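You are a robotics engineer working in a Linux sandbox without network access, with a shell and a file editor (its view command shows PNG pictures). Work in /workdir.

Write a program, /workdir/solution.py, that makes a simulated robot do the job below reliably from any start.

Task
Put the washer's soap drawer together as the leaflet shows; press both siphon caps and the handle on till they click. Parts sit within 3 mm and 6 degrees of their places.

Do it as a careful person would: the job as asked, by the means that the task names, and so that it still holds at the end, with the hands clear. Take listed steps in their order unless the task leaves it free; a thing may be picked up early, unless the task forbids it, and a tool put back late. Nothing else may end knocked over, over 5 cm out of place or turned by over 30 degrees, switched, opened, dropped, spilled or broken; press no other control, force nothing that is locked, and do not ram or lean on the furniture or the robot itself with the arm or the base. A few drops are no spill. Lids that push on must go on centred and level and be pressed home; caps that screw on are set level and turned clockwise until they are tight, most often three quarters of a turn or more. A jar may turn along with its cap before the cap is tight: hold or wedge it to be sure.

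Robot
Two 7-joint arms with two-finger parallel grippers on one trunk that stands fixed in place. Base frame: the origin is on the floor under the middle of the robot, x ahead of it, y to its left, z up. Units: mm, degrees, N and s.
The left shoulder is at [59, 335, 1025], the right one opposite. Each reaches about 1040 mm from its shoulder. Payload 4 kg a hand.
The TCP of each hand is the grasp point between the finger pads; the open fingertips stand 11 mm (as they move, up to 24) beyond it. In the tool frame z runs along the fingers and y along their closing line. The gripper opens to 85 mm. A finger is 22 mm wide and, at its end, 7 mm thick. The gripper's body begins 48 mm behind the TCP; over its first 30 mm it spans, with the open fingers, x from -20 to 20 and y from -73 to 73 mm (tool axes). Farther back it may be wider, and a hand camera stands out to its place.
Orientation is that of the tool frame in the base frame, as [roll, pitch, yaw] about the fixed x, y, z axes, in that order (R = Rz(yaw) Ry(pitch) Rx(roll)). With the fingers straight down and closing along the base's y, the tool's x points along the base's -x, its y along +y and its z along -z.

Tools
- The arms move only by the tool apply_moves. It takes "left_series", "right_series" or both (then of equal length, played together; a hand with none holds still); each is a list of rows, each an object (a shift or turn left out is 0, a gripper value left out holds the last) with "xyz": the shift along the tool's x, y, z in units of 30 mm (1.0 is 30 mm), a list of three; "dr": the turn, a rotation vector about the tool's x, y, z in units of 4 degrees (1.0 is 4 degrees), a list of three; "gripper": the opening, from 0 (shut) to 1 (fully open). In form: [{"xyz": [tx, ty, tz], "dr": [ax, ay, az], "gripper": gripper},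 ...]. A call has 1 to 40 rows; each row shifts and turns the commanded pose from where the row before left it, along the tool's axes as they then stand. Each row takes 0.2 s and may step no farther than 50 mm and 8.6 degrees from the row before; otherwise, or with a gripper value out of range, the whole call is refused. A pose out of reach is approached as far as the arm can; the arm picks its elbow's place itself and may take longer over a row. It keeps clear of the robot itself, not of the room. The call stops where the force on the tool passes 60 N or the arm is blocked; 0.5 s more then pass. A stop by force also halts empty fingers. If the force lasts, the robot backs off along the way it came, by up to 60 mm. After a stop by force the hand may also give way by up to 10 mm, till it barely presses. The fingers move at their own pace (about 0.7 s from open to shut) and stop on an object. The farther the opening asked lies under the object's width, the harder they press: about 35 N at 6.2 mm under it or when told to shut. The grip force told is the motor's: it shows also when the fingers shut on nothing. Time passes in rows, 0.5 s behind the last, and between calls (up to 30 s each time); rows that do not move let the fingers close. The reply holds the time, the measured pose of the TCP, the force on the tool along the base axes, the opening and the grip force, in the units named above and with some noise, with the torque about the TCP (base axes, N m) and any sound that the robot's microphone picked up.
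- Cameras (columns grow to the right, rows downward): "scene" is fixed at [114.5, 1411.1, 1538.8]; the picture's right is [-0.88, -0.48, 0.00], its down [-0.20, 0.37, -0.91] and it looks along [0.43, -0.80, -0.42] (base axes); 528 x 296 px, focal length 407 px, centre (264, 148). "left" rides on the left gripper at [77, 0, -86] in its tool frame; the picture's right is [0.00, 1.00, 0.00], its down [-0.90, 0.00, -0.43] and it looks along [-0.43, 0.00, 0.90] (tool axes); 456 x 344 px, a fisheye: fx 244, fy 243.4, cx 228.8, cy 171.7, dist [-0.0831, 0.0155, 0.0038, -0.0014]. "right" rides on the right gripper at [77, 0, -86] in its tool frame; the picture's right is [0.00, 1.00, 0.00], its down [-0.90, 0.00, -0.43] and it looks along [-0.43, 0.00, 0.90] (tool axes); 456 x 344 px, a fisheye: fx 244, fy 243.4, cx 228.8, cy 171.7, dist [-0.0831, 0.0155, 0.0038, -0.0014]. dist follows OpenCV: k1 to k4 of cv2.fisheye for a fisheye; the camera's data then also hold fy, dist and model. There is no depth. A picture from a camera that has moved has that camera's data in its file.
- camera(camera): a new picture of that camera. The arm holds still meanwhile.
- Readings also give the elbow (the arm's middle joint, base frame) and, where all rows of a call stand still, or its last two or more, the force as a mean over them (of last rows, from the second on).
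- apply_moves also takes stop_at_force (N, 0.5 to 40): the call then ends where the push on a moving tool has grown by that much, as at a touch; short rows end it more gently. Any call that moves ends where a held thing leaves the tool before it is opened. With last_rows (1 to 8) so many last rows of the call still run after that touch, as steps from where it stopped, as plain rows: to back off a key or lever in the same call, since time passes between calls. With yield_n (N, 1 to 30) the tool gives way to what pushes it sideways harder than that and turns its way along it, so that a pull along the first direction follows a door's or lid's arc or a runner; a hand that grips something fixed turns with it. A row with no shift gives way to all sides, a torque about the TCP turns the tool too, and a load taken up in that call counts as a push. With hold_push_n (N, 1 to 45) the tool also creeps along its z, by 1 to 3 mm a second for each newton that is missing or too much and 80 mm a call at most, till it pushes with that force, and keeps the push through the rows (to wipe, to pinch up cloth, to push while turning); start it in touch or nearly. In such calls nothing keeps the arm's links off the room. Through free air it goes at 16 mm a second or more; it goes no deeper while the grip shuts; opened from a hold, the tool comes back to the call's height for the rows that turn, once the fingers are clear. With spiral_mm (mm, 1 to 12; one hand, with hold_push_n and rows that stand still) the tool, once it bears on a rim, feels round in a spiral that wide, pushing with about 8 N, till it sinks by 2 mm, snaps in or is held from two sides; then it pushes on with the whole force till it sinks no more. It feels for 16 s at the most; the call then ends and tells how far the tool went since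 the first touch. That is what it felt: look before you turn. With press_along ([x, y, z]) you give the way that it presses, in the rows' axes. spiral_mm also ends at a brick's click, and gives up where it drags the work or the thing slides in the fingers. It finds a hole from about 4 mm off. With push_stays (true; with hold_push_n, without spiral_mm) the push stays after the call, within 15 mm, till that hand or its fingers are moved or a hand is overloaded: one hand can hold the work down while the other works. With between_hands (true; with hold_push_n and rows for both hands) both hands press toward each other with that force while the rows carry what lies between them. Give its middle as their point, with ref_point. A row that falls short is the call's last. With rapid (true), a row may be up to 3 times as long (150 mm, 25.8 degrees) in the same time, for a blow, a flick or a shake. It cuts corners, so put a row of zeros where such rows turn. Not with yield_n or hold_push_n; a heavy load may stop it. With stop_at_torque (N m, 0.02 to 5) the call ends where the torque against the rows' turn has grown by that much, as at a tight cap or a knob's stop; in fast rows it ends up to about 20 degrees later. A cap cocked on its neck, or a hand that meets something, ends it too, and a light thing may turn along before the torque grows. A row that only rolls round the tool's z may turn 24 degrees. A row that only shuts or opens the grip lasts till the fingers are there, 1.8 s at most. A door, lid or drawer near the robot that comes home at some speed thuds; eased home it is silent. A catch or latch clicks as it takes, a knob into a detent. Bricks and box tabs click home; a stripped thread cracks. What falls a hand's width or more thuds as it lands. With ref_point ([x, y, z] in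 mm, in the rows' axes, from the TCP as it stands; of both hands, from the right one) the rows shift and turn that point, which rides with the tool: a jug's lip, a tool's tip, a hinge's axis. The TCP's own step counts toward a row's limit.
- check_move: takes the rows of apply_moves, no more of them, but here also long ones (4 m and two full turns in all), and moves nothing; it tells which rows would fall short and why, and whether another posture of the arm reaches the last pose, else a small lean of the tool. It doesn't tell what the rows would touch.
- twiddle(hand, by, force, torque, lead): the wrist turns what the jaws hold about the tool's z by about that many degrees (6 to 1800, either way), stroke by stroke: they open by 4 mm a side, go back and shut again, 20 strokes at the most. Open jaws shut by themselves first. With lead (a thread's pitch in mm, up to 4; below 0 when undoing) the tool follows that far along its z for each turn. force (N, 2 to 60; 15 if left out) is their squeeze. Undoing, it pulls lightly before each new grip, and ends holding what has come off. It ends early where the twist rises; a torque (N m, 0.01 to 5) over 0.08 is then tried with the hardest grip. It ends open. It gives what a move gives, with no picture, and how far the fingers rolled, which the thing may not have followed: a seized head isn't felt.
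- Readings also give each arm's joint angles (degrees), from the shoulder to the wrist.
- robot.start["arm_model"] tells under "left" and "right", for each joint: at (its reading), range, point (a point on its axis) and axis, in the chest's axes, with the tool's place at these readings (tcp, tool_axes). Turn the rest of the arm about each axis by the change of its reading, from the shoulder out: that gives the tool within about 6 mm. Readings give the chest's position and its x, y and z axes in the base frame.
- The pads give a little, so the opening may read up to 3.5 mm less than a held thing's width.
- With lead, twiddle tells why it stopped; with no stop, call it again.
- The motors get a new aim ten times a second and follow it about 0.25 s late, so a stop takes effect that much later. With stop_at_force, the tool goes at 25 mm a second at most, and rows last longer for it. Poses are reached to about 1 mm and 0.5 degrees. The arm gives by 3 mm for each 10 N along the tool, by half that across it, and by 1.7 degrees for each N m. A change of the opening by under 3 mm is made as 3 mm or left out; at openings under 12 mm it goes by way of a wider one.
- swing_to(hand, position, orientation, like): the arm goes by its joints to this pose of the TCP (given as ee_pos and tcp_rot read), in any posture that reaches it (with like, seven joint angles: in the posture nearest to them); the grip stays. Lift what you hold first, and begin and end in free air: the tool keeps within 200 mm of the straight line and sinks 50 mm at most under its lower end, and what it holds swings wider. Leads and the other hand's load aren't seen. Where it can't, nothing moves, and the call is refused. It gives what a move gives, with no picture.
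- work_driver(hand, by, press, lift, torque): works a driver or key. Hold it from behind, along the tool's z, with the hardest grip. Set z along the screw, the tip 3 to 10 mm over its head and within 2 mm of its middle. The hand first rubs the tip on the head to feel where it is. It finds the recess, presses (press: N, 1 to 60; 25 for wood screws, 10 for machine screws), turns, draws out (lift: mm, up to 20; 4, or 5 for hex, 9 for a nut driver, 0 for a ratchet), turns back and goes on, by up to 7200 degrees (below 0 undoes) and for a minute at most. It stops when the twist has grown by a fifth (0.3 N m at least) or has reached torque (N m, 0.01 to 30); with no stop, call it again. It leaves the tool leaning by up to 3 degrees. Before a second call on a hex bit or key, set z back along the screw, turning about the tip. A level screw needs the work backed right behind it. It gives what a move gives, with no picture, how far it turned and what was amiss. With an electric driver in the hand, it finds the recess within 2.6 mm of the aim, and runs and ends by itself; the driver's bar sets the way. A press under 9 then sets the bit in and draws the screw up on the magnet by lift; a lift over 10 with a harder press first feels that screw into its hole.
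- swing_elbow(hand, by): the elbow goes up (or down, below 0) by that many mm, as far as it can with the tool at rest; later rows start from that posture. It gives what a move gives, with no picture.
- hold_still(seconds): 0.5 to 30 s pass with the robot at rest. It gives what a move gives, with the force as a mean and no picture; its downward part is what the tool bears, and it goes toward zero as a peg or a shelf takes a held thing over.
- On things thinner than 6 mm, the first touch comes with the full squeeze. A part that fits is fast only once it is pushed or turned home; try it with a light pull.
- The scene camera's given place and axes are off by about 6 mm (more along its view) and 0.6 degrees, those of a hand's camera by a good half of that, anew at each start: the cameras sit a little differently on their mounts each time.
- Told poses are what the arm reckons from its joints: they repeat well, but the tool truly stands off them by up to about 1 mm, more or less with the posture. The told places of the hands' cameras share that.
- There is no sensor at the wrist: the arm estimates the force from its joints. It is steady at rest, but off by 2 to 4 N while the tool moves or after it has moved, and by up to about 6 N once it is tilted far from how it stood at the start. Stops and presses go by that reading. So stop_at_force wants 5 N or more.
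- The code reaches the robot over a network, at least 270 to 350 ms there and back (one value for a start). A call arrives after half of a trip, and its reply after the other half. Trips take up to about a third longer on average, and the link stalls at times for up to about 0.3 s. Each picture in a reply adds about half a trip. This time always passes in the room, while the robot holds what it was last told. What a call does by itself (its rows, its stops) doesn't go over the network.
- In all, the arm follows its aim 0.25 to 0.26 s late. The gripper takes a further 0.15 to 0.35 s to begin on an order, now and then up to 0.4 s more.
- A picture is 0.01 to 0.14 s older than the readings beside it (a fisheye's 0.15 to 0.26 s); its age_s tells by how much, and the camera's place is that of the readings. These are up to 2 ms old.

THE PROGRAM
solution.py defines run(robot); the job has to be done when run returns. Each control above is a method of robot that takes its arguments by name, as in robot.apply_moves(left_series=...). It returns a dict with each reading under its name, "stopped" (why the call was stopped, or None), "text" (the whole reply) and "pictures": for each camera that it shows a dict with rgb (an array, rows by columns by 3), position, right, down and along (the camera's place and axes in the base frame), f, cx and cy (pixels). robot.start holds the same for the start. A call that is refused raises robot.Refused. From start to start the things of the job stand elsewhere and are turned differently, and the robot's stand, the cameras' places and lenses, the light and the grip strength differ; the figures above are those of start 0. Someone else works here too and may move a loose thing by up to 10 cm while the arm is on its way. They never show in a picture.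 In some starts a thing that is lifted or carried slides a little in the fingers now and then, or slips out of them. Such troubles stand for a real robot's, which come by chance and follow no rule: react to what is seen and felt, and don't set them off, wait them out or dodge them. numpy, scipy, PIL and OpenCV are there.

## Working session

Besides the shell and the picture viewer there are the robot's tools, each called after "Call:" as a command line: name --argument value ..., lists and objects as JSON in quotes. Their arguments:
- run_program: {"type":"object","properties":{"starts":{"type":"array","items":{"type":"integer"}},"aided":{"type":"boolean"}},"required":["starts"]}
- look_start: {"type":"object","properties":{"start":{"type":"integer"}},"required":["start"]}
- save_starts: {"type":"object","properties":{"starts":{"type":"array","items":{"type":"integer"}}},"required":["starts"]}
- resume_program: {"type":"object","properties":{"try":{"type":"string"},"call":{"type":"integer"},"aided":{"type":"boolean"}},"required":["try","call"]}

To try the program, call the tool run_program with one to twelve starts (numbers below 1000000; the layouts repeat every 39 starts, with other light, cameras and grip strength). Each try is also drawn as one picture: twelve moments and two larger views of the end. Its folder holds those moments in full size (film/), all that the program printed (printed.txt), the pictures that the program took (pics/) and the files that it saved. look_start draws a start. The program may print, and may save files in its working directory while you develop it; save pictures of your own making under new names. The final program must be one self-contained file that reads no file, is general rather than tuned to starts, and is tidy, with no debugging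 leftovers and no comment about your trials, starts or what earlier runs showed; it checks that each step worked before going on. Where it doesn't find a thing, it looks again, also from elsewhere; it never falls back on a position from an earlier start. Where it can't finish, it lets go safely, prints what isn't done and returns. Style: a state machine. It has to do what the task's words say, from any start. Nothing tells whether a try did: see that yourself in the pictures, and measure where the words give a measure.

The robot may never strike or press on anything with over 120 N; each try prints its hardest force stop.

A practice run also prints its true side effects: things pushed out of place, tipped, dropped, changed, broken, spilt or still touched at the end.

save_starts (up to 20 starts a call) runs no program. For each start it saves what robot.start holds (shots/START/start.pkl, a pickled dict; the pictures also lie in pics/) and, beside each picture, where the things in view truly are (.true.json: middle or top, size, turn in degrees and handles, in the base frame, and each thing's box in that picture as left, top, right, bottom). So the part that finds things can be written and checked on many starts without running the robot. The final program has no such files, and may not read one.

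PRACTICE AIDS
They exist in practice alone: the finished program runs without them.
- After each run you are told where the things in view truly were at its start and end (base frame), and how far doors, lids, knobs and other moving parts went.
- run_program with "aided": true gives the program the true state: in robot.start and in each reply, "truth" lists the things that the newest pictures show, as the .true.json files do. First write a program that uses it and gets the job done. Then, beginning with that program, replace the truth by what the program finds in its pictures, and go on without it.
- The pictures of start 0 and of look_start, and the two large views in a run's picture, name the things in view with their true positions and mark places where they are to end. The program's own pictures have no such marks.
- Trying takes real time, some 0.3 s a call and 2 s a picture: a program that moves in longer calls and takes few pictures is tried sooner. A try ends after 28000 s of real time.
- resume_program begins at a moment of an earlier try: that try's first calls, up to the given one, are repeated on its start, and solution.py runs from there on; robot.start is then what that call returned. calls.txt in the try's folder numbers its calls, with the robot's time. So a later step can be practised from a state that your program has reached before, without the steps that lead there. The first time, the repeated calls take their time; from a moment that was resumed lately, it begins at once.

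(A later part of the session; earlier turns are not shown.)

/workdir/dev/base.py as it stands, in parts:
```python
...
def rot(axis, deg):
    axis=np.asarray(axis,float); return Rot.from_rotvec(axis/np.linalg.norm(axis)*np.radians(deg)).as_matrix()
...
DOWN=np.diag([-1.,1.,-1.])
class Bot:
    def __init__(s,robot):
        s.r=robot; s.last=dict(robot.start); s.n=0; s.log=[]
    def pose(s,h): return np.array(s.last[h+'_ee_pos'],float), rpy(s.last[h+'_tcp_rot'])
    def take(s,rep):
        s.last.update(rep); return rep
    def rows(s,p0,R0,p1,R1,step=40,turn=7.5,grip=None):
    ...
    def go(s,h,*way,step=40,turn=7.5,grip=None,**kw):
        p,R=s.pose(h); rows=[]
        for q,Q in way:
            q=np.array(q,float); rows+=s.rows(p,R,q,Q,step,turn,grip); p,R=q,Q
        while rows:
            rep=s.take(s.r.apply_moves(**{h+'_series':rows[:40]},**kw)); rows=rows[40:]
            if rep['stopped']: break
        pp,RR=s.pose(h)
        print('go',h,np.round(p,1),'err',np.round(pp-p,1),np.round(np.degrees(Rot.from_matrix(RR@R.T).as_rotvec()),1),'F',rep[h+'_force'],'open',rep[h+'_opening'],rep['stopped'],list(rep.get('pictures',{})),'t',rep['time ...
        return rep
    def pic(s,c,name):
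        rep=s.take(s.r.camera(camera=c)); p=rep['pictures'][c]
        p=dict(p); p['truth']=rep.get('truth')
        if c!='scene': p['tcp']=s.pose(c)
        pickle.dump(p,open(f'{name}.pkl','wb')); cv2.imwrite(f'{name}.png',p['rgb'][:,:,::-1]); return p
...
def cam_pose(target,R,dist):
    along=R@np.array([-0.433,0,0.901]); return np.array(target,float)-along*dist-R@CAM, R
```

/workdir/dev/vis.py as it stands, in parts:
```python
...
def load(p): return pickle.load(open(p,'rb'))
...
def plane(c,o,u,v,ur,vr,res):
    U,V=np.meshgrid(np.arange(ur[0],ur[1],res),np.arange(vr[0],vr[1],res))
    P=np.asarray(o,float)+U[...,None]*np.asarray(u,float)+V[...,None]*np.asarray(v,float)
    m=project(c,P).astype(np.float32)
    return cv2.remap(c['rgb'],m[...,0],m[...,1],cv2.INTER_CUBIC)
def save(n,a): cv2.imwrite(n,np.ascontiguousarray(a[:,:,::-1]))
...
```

View /workdir/tmp/a.png

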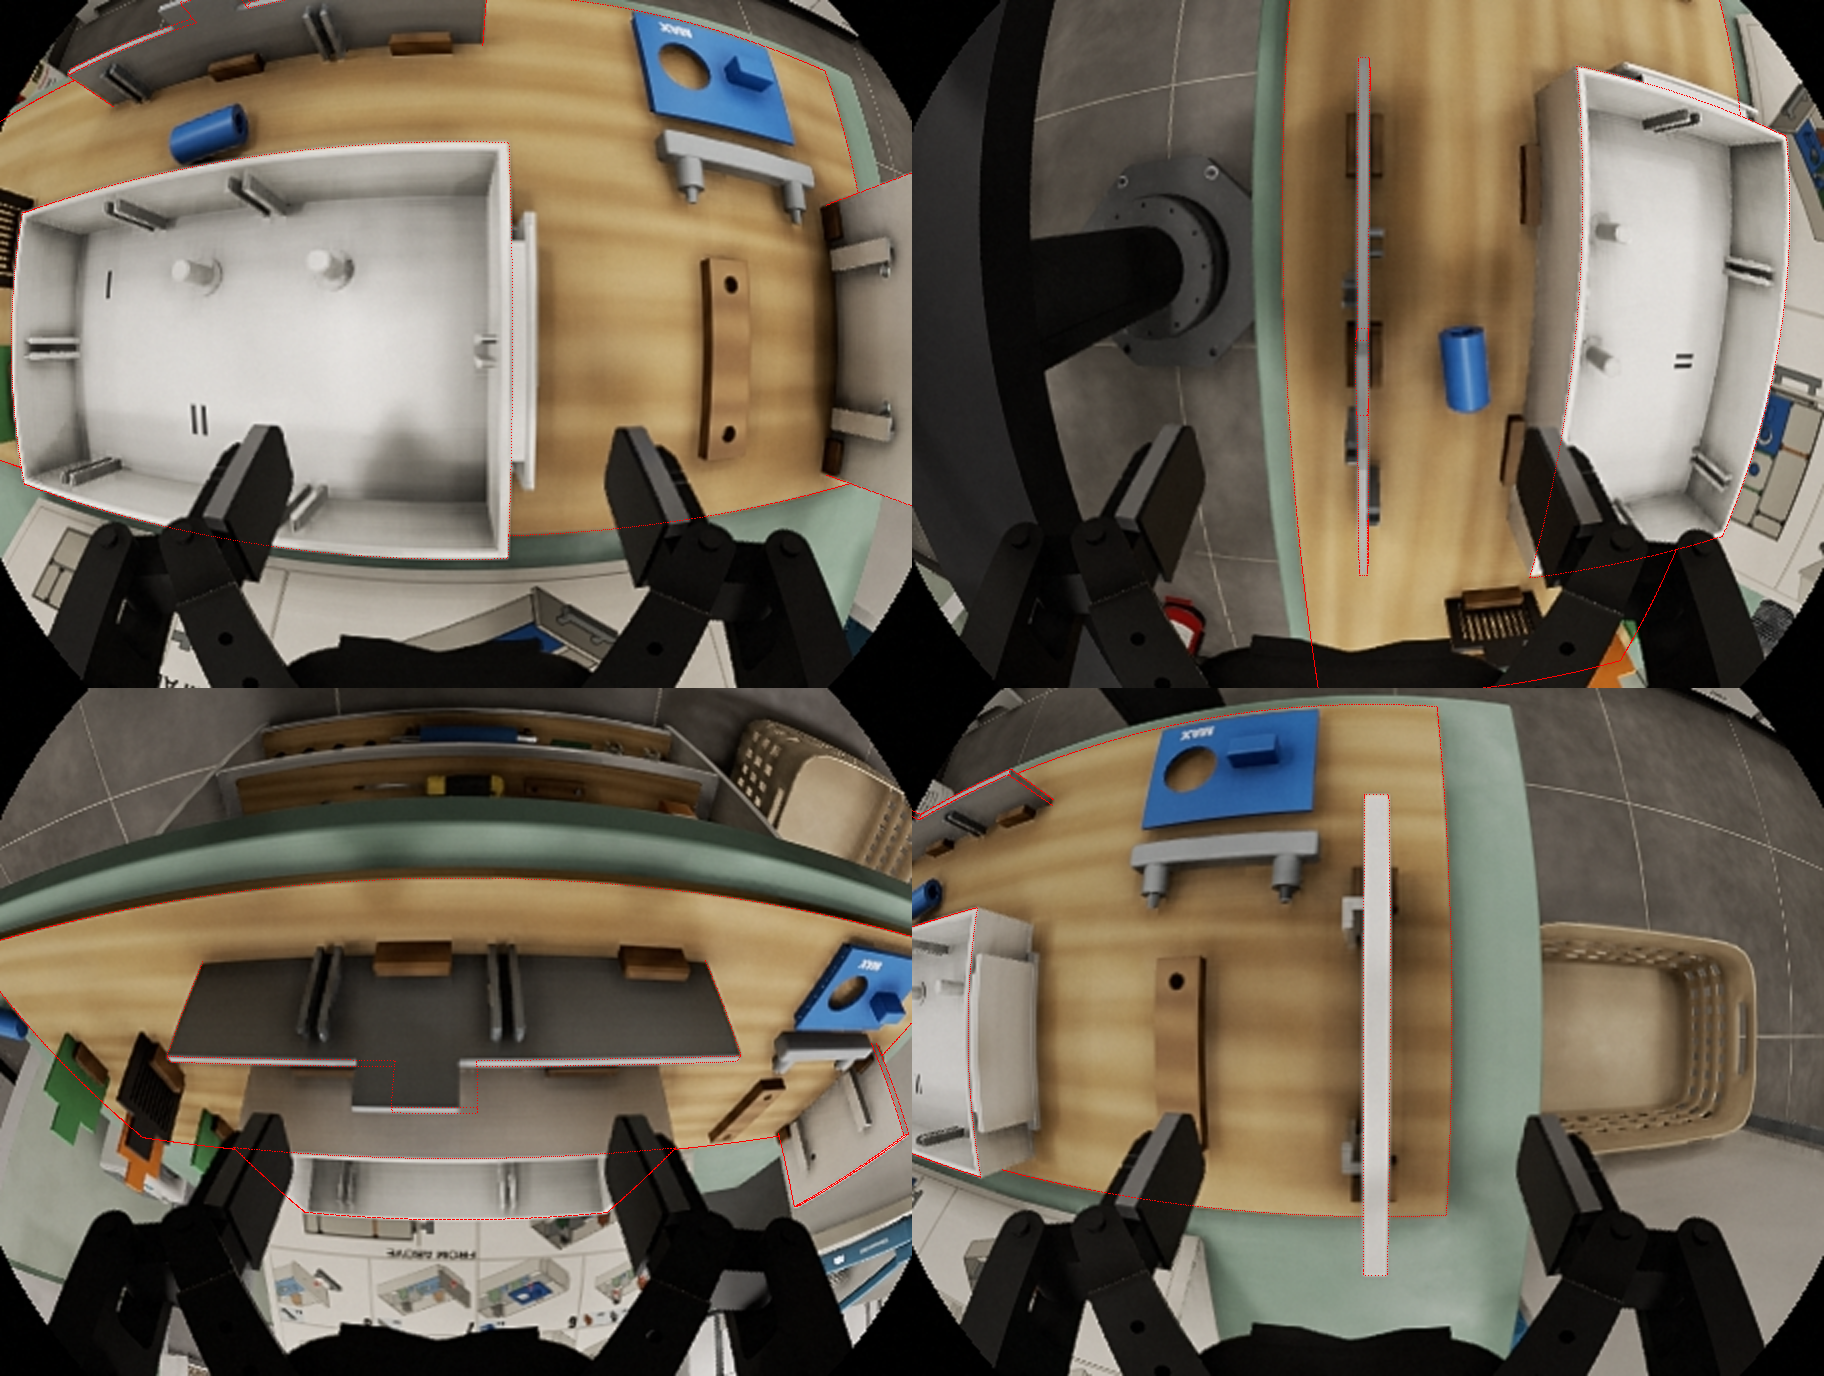

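```bash
cd /workdir/dev; cat > ortho.py <<'EOF'
from fitlib import *
def ortho(c,B,axis,val,ur,vr,res=.1,label='',gain=None,tick=5):
    ax={'x':(1,2),'y':(0,2),'z':(1,0)}[axis]; k='xyz'.index(axis)
    o=B.copy(); o[k]+=val; a=plane(c,o,np.eye(3)[ax[0]],np.eye(3)[ax[1]],ur,vr,res).copy()
    if gain:
        lo,hi=np.percentile(a,[1,99.5]); a=np.clip((a-lo)/(hi-lo)*255,0,255).astype(np.uint8)
    flip=axis!='z'
    if flip: a=a[::-1].copy()
    H,W=a.shape[:2]
    for u in np.arange(np.ceil(ur[0]),ur[1]):
        x=int(round((u-ur[0])/res)); big=u%tick==0
        cv2.line(a,(x,0),(x,10 if big else 4),(255,0,0))
        if u%(2*tick)==0: cv2.putText(a,f'{u:.0f}',(x-10,22),0,.4,(255,0,0))
    for v in np.arange(np.ceil(vr[0]),vr[1]):
        y=int(round((v-vr[0])/res)); y=H-1-y if flip else y; big=v%tick==0
        cv2.line(a,(0,y),(10 if big else 4,y),(255,0,0))
        if v%(2*tick)==0: cv2.putText(a,f'{v:.0f}',(12,y+4),0,.4,(255,0,0))
        if big:
            for u in np.arange(np.ceil(ur[0]/tick)*tick,ur[1],tick): cv2.circle(a,(int(round((u-ur[0])/res)),y),1,(255,0,0),-1)
    cv2.putText(a,f'{label} {axis}={val}',(30,H-8),0,.5,(0,255,255))
    return a
def tile(ims,cols,out):
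    H=max(i.shape[0] for i in ims)+4; rows=[]
    for k in range(0,len(ims),cols):
        r=ims[k:k+cols]; H=max(i.shape[0] for i in r)+4
        rows.append(np.hstack([np.pad(i,((0,H-i.shape[0]),(0,4),(0,0))) for i in r]))
    W=max(r.shape[1] for r in rows); save(out,np.vstack([np.pad(r,((0,0),(0,W-r.shape[1]),(0,0))) for r in rows]))
EOF
python3 - <<'EOF'
from ortho import *
C=load('cal4.pkl'); B=np.array([528.,50,0])
o=lambda n,*a,**k: ortho(C[n],B,*a,label=n,**k)
tile([o('ld_b','x',-108,(-70,25),(745,825),.11,gain=1),o('ld_c','z',796,(-125,50),(-112,-88),.2,gain=1),
 o('s_e','x',115,(10,50),(750,812),.1,gain=1),o('s_d','x',115,(-130,-90),(750,812),.1,gain=1),o('s_b','x',-5,(-15,25),(750,812),.1,gain=1),o('s_a','y',-130,(35,75),(750,812),.1,gain=1)][::1],2,'../tmp/x.png')
tile([o('ld_b','x',-108,(-80,25),(745,825),.11,gain=1),o('s_b','x',-92,(10,50),(745,805),.1,gain=1),
 o('s_e','x',115,(10,50),(750,812),.1,gain=1),o('s_d','x',115,(-130,-90),(750,812),.1,gain=1),o('s_b','x',-5,(-15,25),(750,812),.1,gain=1),o('s_a','y',-130,(35,75),(750,812),.1,gain=1)],3,'../tmp/a.png')
EOF
```

```text
(no output)
```

View /workdir/tmp/a.png

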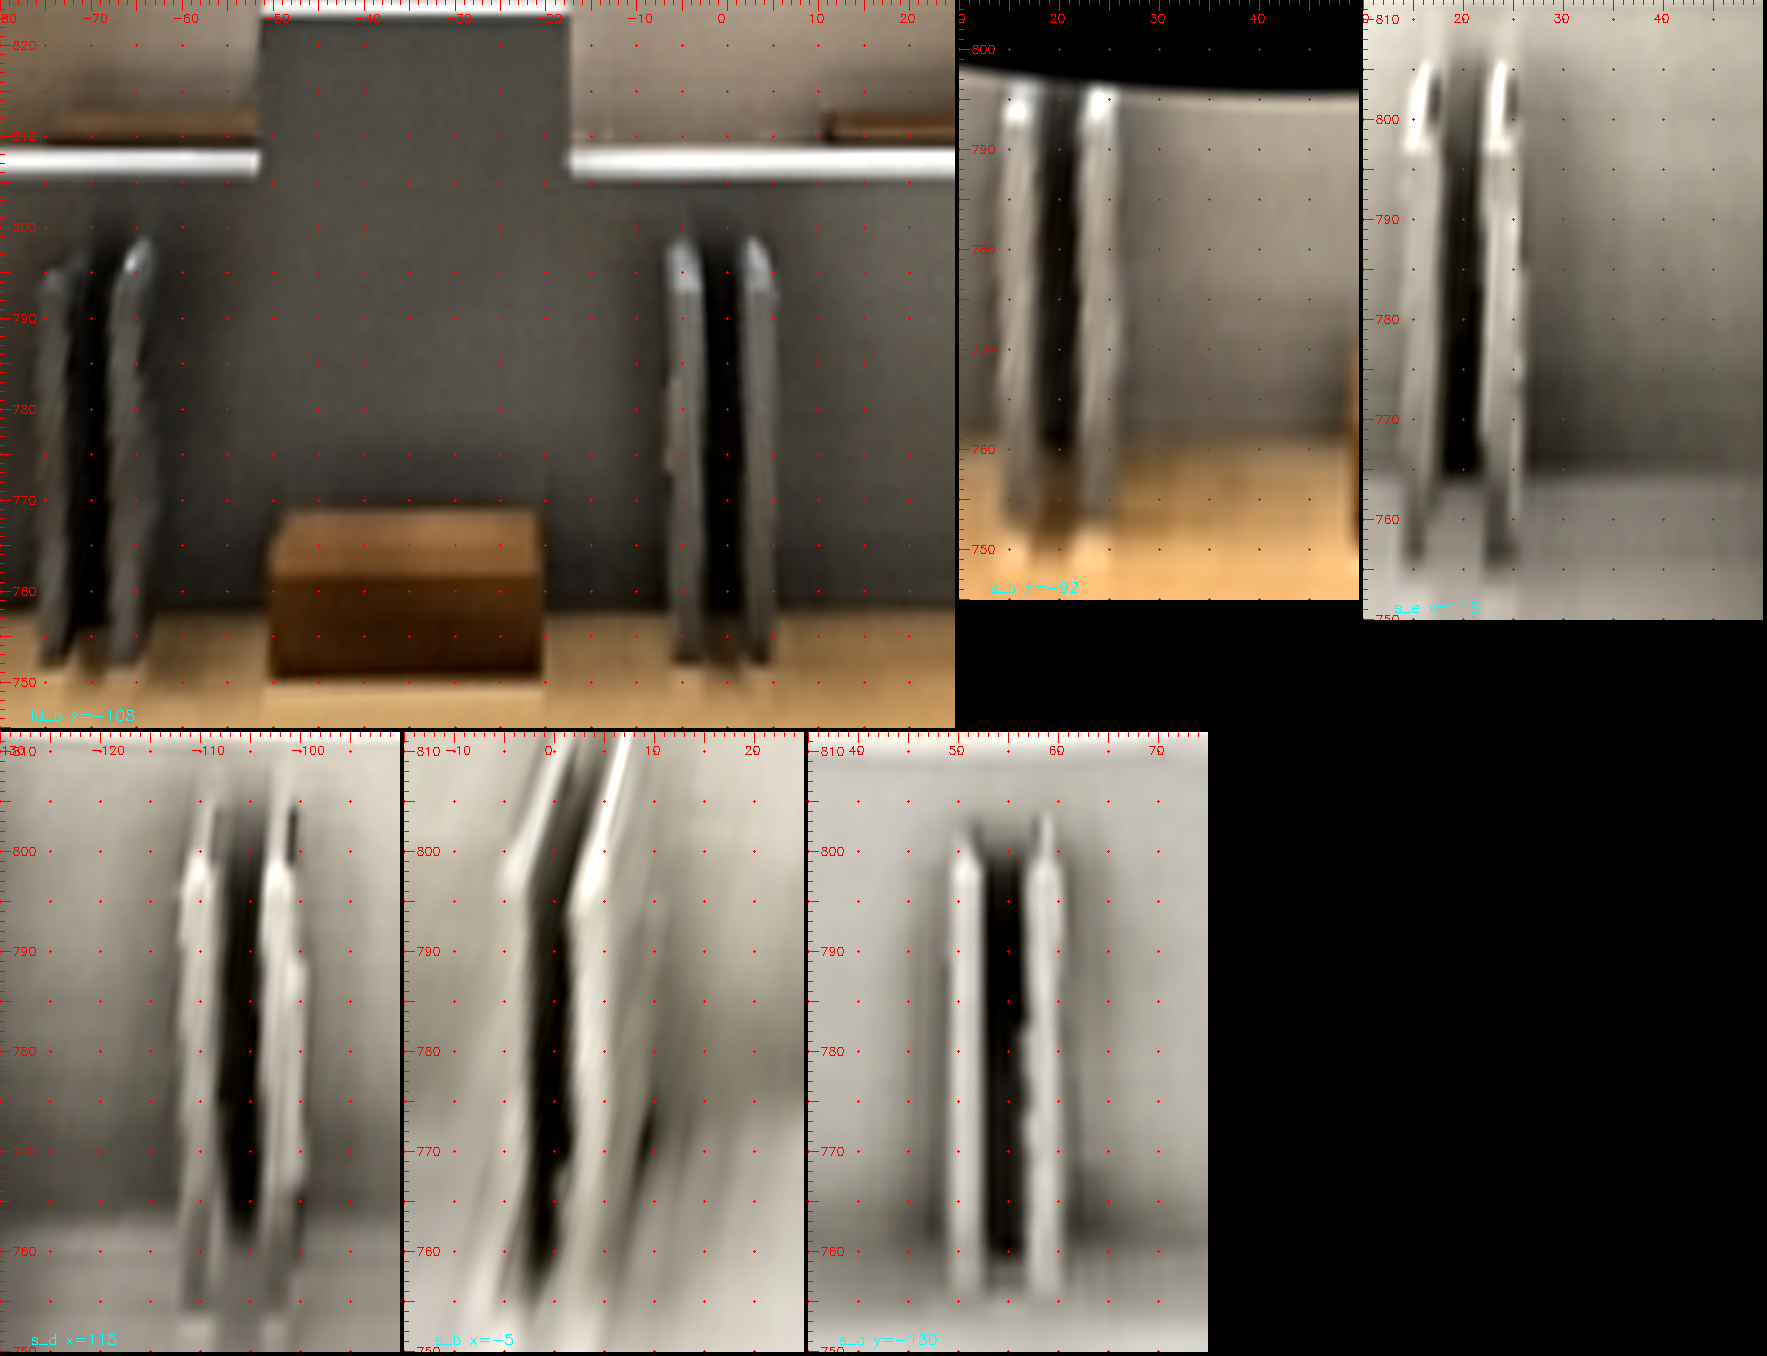

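```bash
cd /workdir/dev; python3 - <<'EOF'
from ortho import *
C=load('cal4.pkl'); B=np.array([528.,50,0])
o=lambda n,*a,**k: ortho(C[n],B,*a,label=n,**k)
tile([o('s_b','z',754,(-55,50),(5,38),.12,gain=1),o('s_e','z',754,(-55,50),(5,38),.12,gain=1),
 o('s_a','y',30,(5,38),(745,790),.11,gain=1),o('ld_a','x',21,(-50,50),(745,790),.12,gain=1),
 o('s_d','x',21,(-50,50),(745,790),.12,gain=1),o('s_f','y',28,(5,38),(745,790),.11,gain=1)],2,'../tmp/a.png')
tile([o('s_a','z',796,(92,118),(0,110),.12,gain=1),o('fp_a','y',108,(0,110),(745,812),.12,gain=1),o('fp_a','z',795,(285,315),(-5,105),.12,gain=1),o('fp_c','y',292,(-10,110),(745,805),.12,gain=1),o('fp_b','y',308,(-10,110),(760,815),.12,gain=1)],3,'../tmp/b.png')
EOF
```

```text
(no output)
```

View /workdir/tmp/a.png

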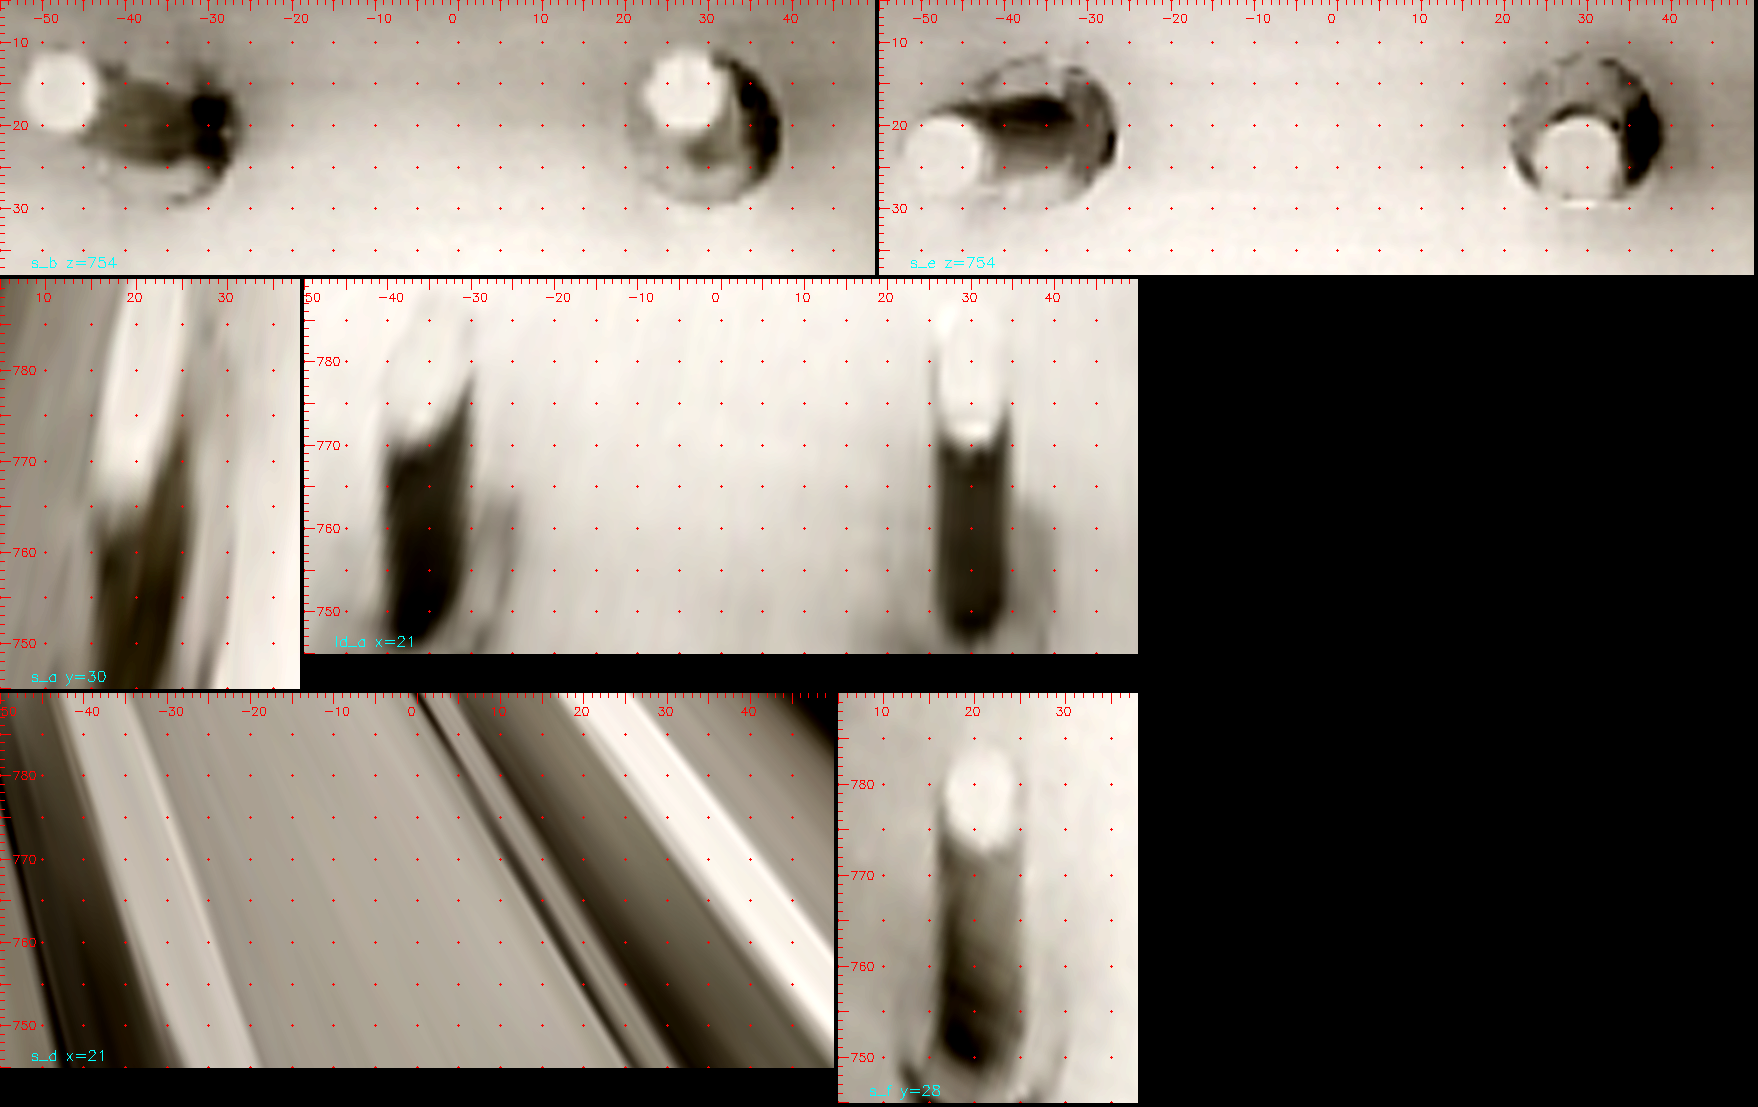

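View /workdir/tmp/b.png

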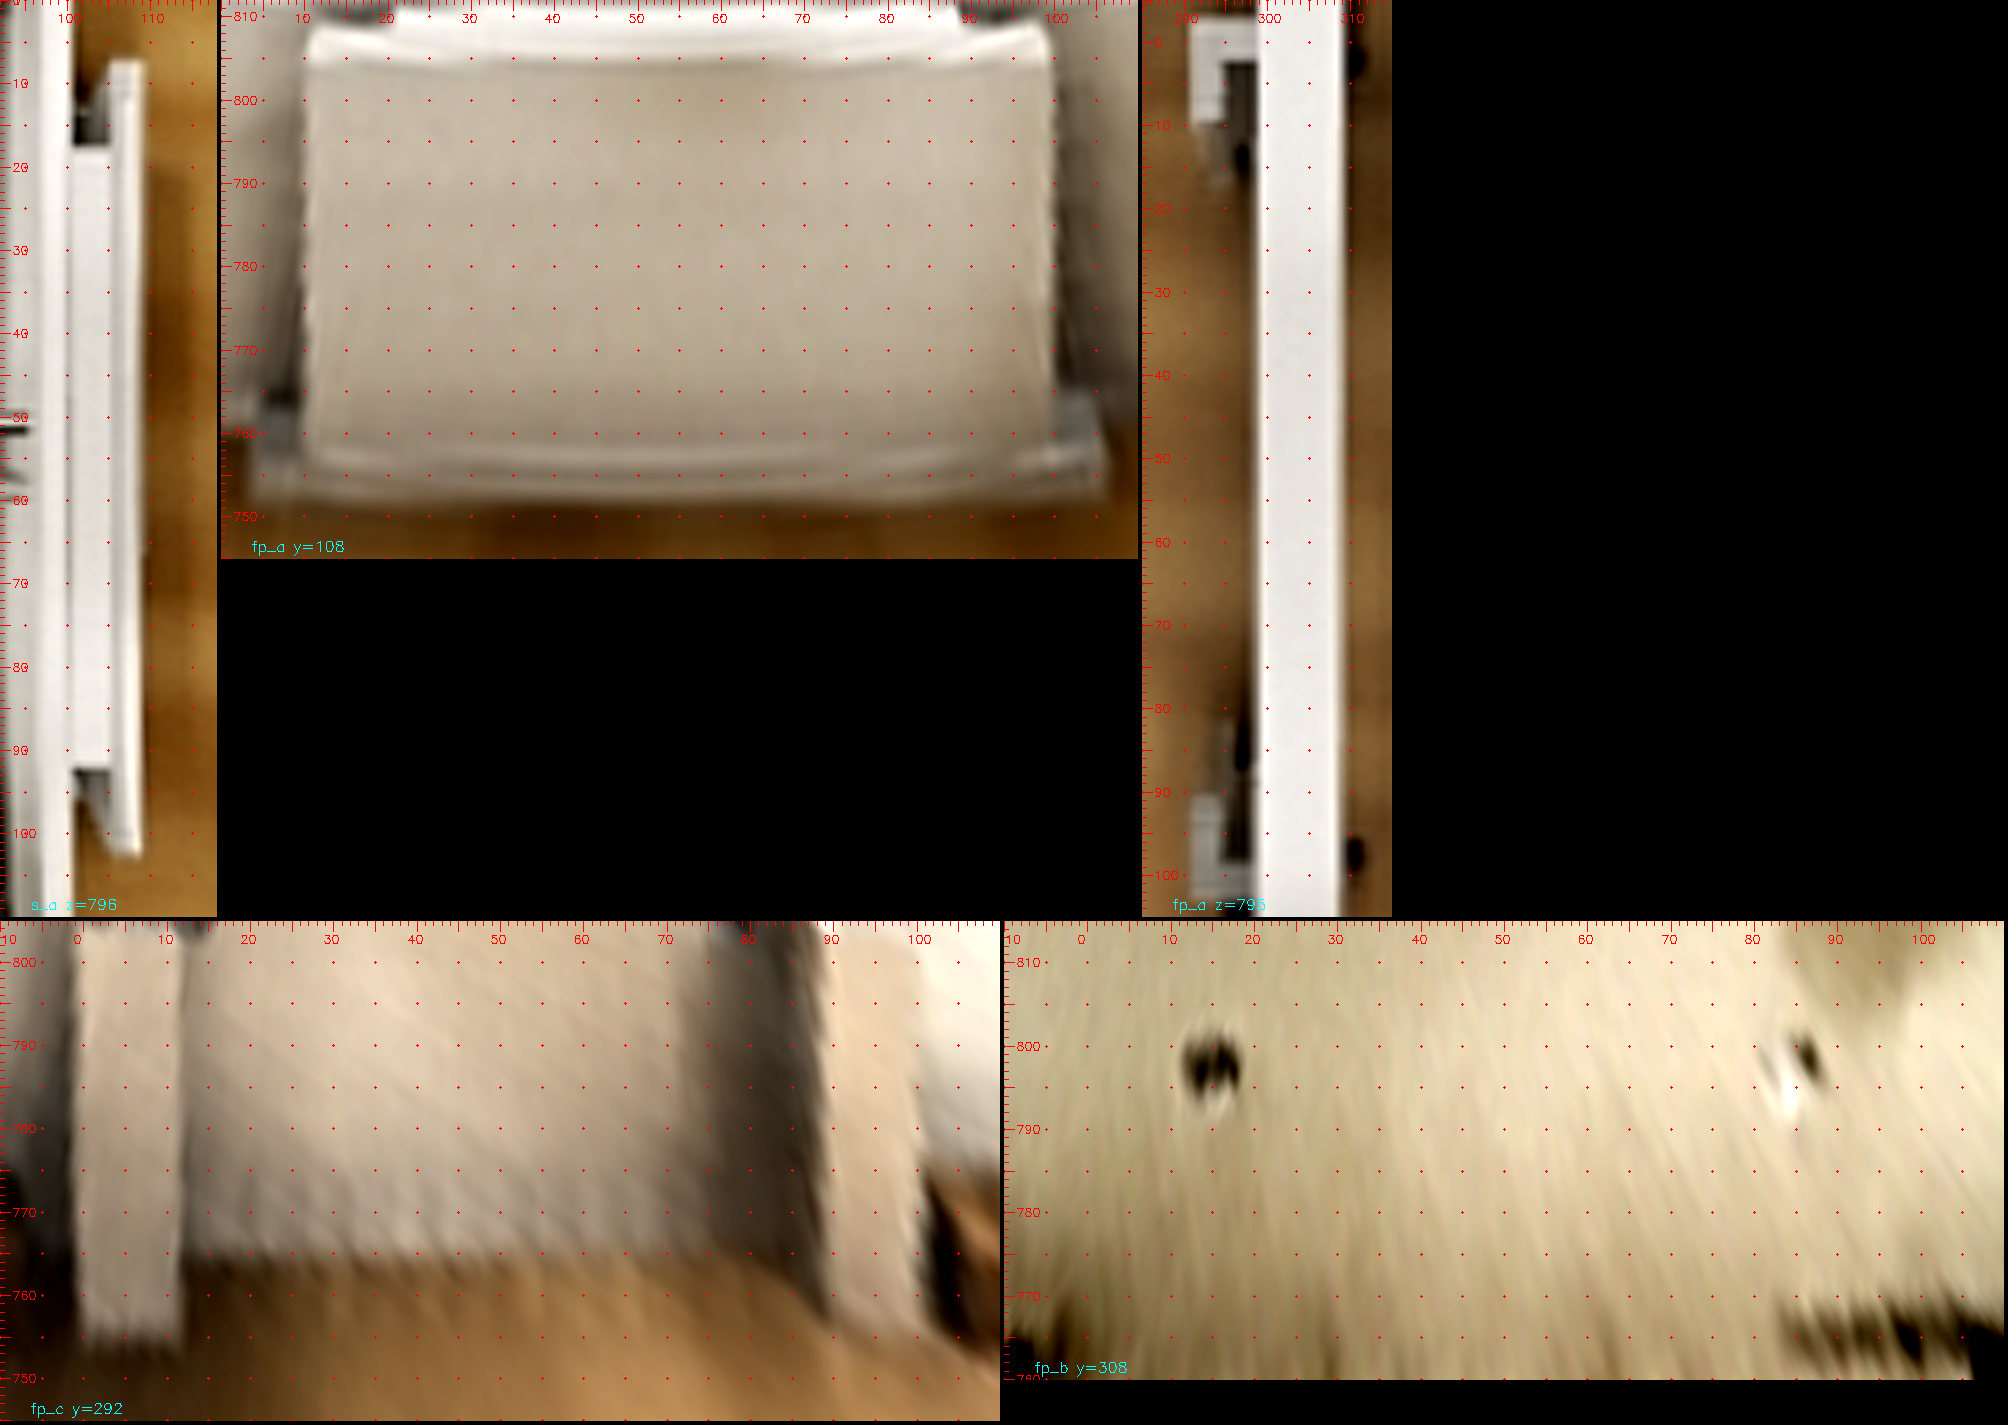

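```bash
cd /workdir/dev; python3 - <<'EOF'
from ortho import *
C=load('cal4.pkl'); B=np.array([528.,50,0])
o=lambda n,*a,**k: ortho(C[n],B,*a,label=n,**k)
tile([o('fp_d','z',758,(172,285),(-55,-5),.13),o('h_a','z',766,(172,285),(-55,-5),.13),o('cov_a','z',758,(172,285),(-135,-55),.13),o('cov_b','x',-130,(172,285),(740,800),.13),
 o('ld_c','z',761,(-68,-15),(-70,-30),.1),o('s_f','y',-22,(-68,-28),(742,782),.1),o('fp_a','z',762,(195,225),(5,115),.25)],2,'../tmp/a.png')
EOF
```

```text
(no output)
```

View /workdir/tmp/a.png

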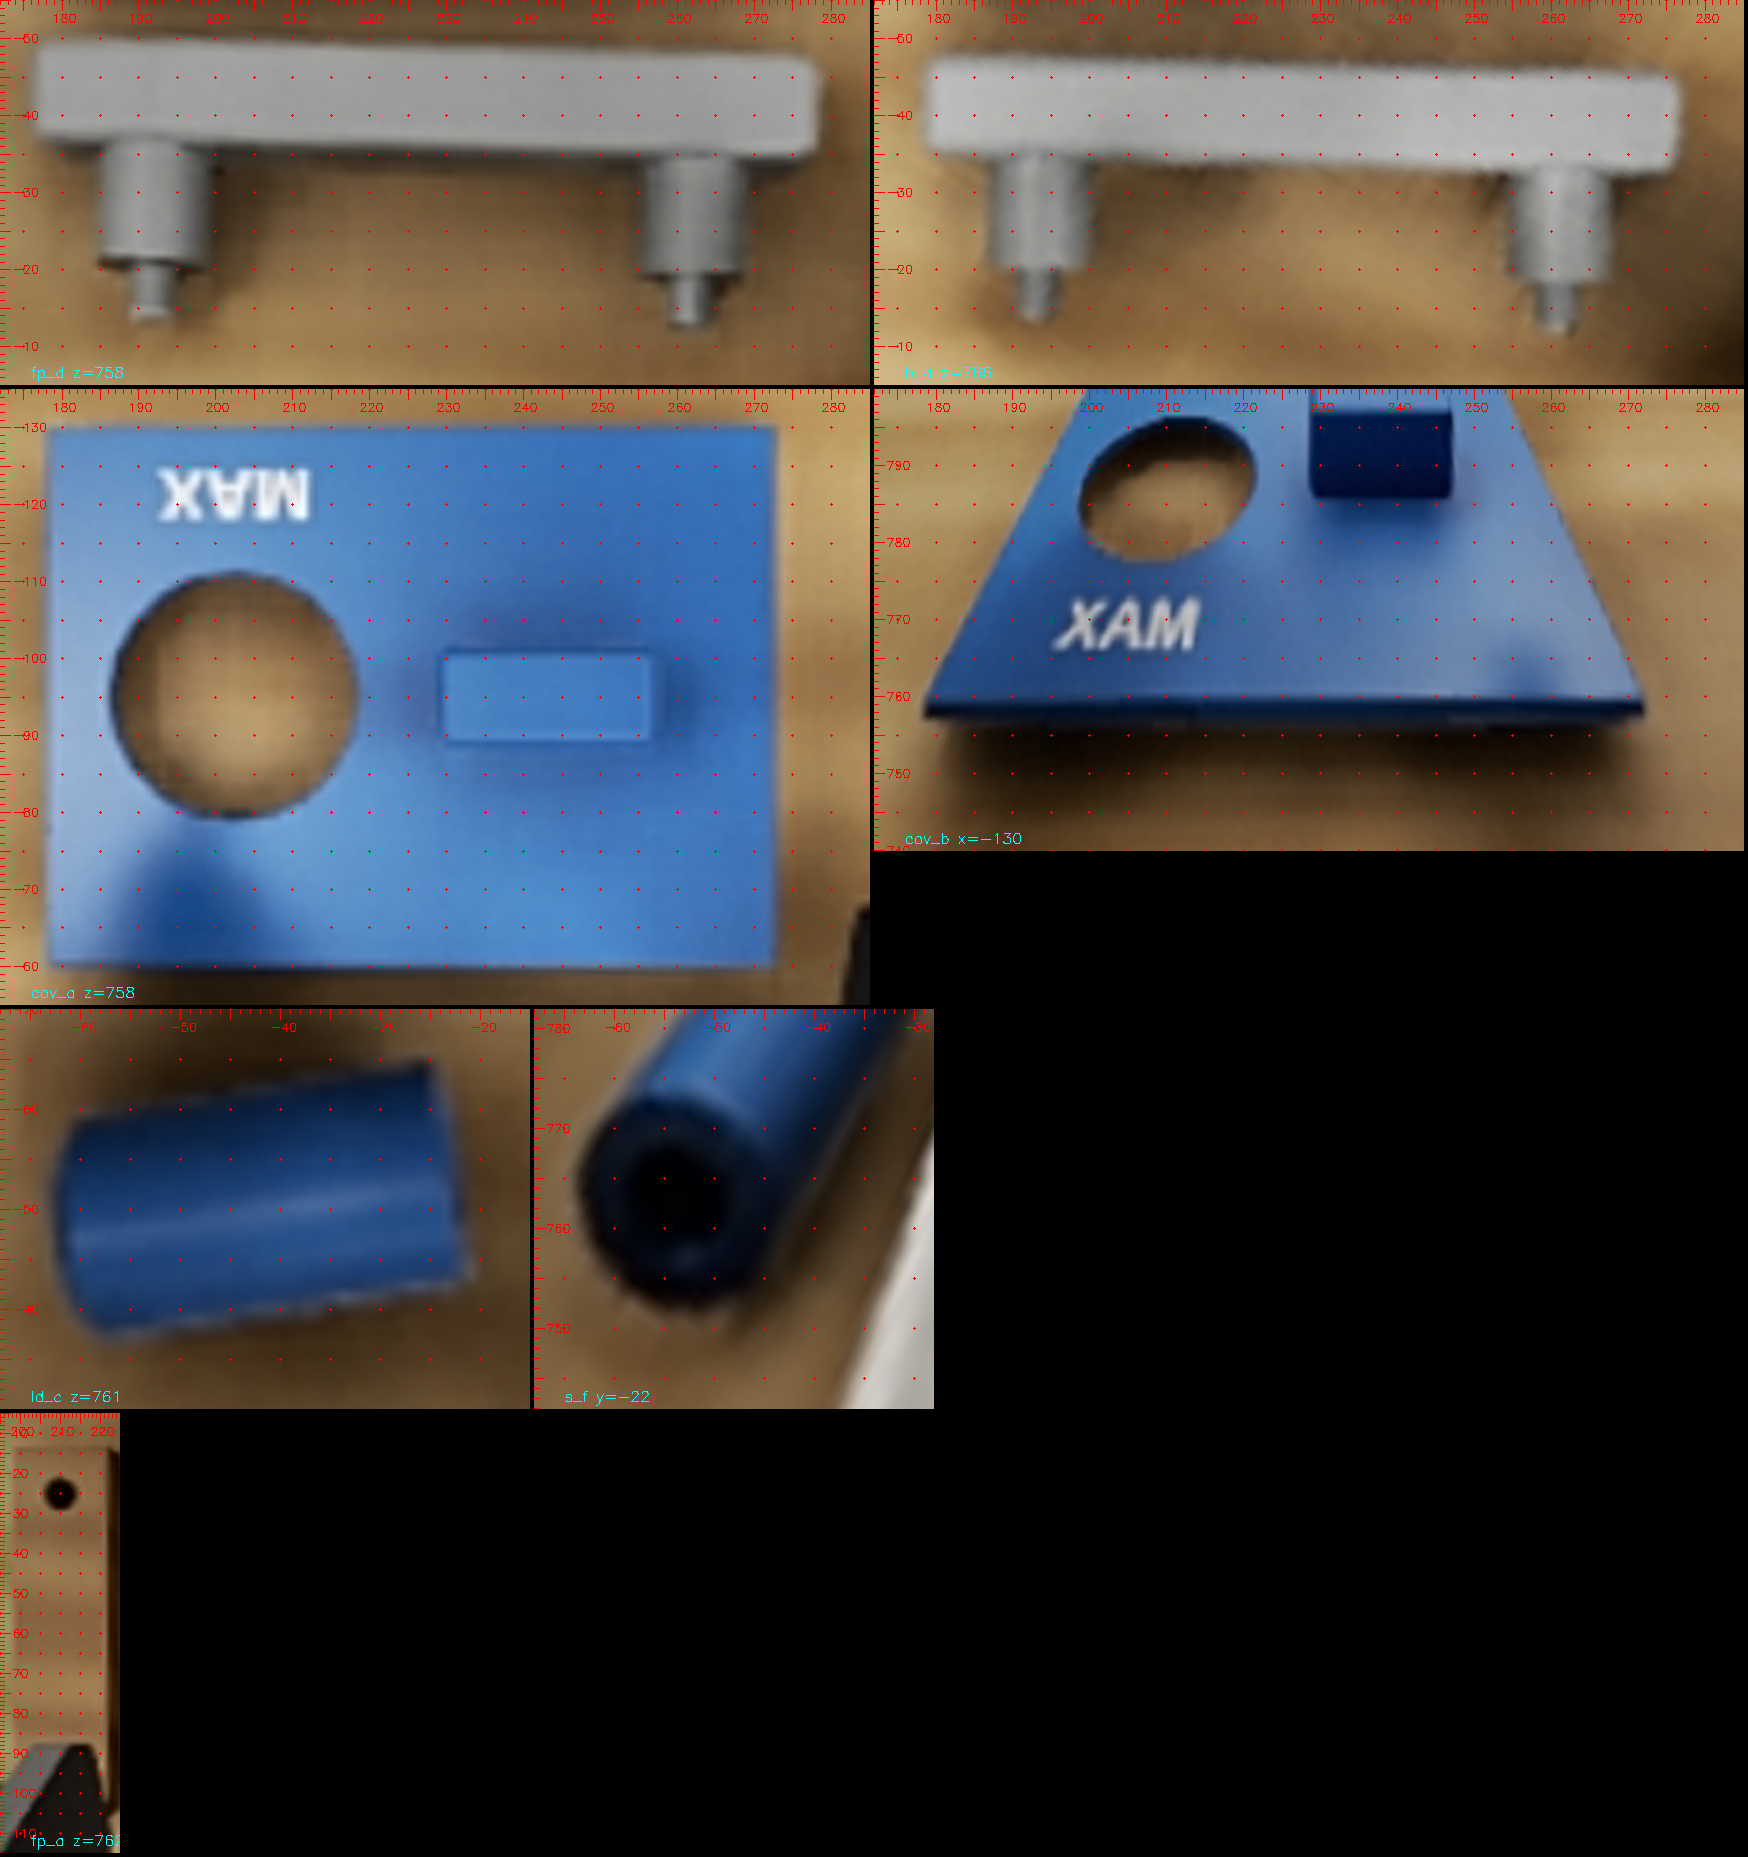

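```bash
cd /workdir; python3 - <<'EOF'
s=open('dev/base.py').read()
s=s.replace("s.n=0; s.log=[]","s.n=0; s.log=[]; s.aim={h:s.pose(h) for h in('left','right')}")
s=s.replace("p,R=s.pose(h); rows=[]","p,R=s.aim[h]; rows=[]")
s=s.replace("        pp,RR=s.pose(h)\n","        pp,RR=s.pose(h); s.aim[h]=(pp,RR) if rep['stopped'] else (p,R)\n")
s=s.replace("list(rep.get('pictures',{})),'t',rep['time_s']","'q',rep[h+'_joint angles'],'t',rep['time_s']")
open('dev/base.py','w').write(s)
EOF
cat > dev/e3.py <<'EOF'
def run(robot):
    b=Bot(robot)
    P=np.array([520,130,950.])
    b.go('right',([450,-350,1050],DOWN))
    b.go('left',(P,DOWN))
    for i in range(2):
        r=b.take(robot.hold_still(seconds=1)); print('   hold',r['left_ee_pos'],r['left_tcp_rot'])
    for d in([0,0,-30],[0,0,0],[30,0,0],[0,0,0],[0,-30,0],[0,0,0],[0,0,30],[0,0,0],[.5,0,0],[1,0,0],[1.5,0,0],[1.5,.5,0],[1.5,1,0],[1.5,1,-.5],[1.5,1,-1],[1,1,-1],[.5,1,-1]):
        b.go('left',(P+d,DOWN))
    r=b.take(robot.hold_still(seconds=1)); print('   hold',r['left_ee_pos'],r['left_tcp_rot'])
    b.go('left',(P+[0,0,-60],DOWN),step=5)
    r=b.take(robot.hold_still(seconds=1)); print('   hold',r['left_ee_pos'],r['left_tcp_rot'])
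    print(robot.check_move(left_series=[{'xyz':[0,0,-1]},{'dr':[0,0,22]},{'xyz':[-10,0,0]}]))
    print(robot.check_move(left_series=[{'xyz':[0,0,-1]},{'dr':[0,0,-22]},{'dr':[0,0,-22]},{'dr':[0,0,-22]},{'dr':[0,0,-22]}])['text'])
    print(robot.check_move(left_series=[{'xyz':[0,0,-1]},{'xyz':[0,-15,0]}])['text'])
    print(robot.check_move(left_series=[{'xyz':[0,0,-1]}])['text'])
    # the right hand seen by the left camera
    G=np.array([480,-60,1000.])
    Rl=rot(Z,-90)@rot(Y,-64.4)@DOWN
    b.go('left',(P+[0,50,80],DOWN))
    Rl=np.column_stack([[0,-np.sin(np.radians(-25.6)),0],[0,0,0],[0,0,0]])
    Rl=rot(Z,-40)@rot(Y,-64.4)@DOWN
    p,Rl=cam_pose(G+[0,0,50],Rl,260)
    b.go('left',(p,Rl))
    b.go('right',(G,rot(Z,-40)@DOWN))
    for g in(85,45,22,4):
        b.go('right',(G,rot(Z,-40)@DOWN),(G,rot(Z,-40)@DOWN),grip=g/85); b.take(robot.hold_still(seconds=1)); print(b.pose('right')); c=b.pic('left',f'g_front{g}'); b.pic('right',f'own{g}')
        pickle.dump(b.pose('right'),open(f'g_front{g}_r.pkl','wb'))
    b.go('right',(G,rot(Z,-130)@DOWN)); b.take(robot.hold_still(seconds=1)); b.pic('left','g_side'); pickle.dump(b.pose('right'),open(f'g_side_r.pkl','wb'))
    b.go('right',(G+[0,0,-80],rot(Z,-130)@DOWN)); b.take(robot.hold_still(seconds=1)); b.pic('left','g_side2'); pickle.dump(b.pose('right'),open(f'g_side2_r.pkl','wb'))
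    b.go('right',(G+[0,0,-80],rot(Z,-220)@DOWN)); b.take(robot.hold_still(seconds=1)); b.pic('left','g_back'); pickle.dump(b.pose('right'),open(f'g_back_r.pkl','wb'))
EOF
cat dev/base.py dev/e3.py > solution.py
```

```text
(no output)
```

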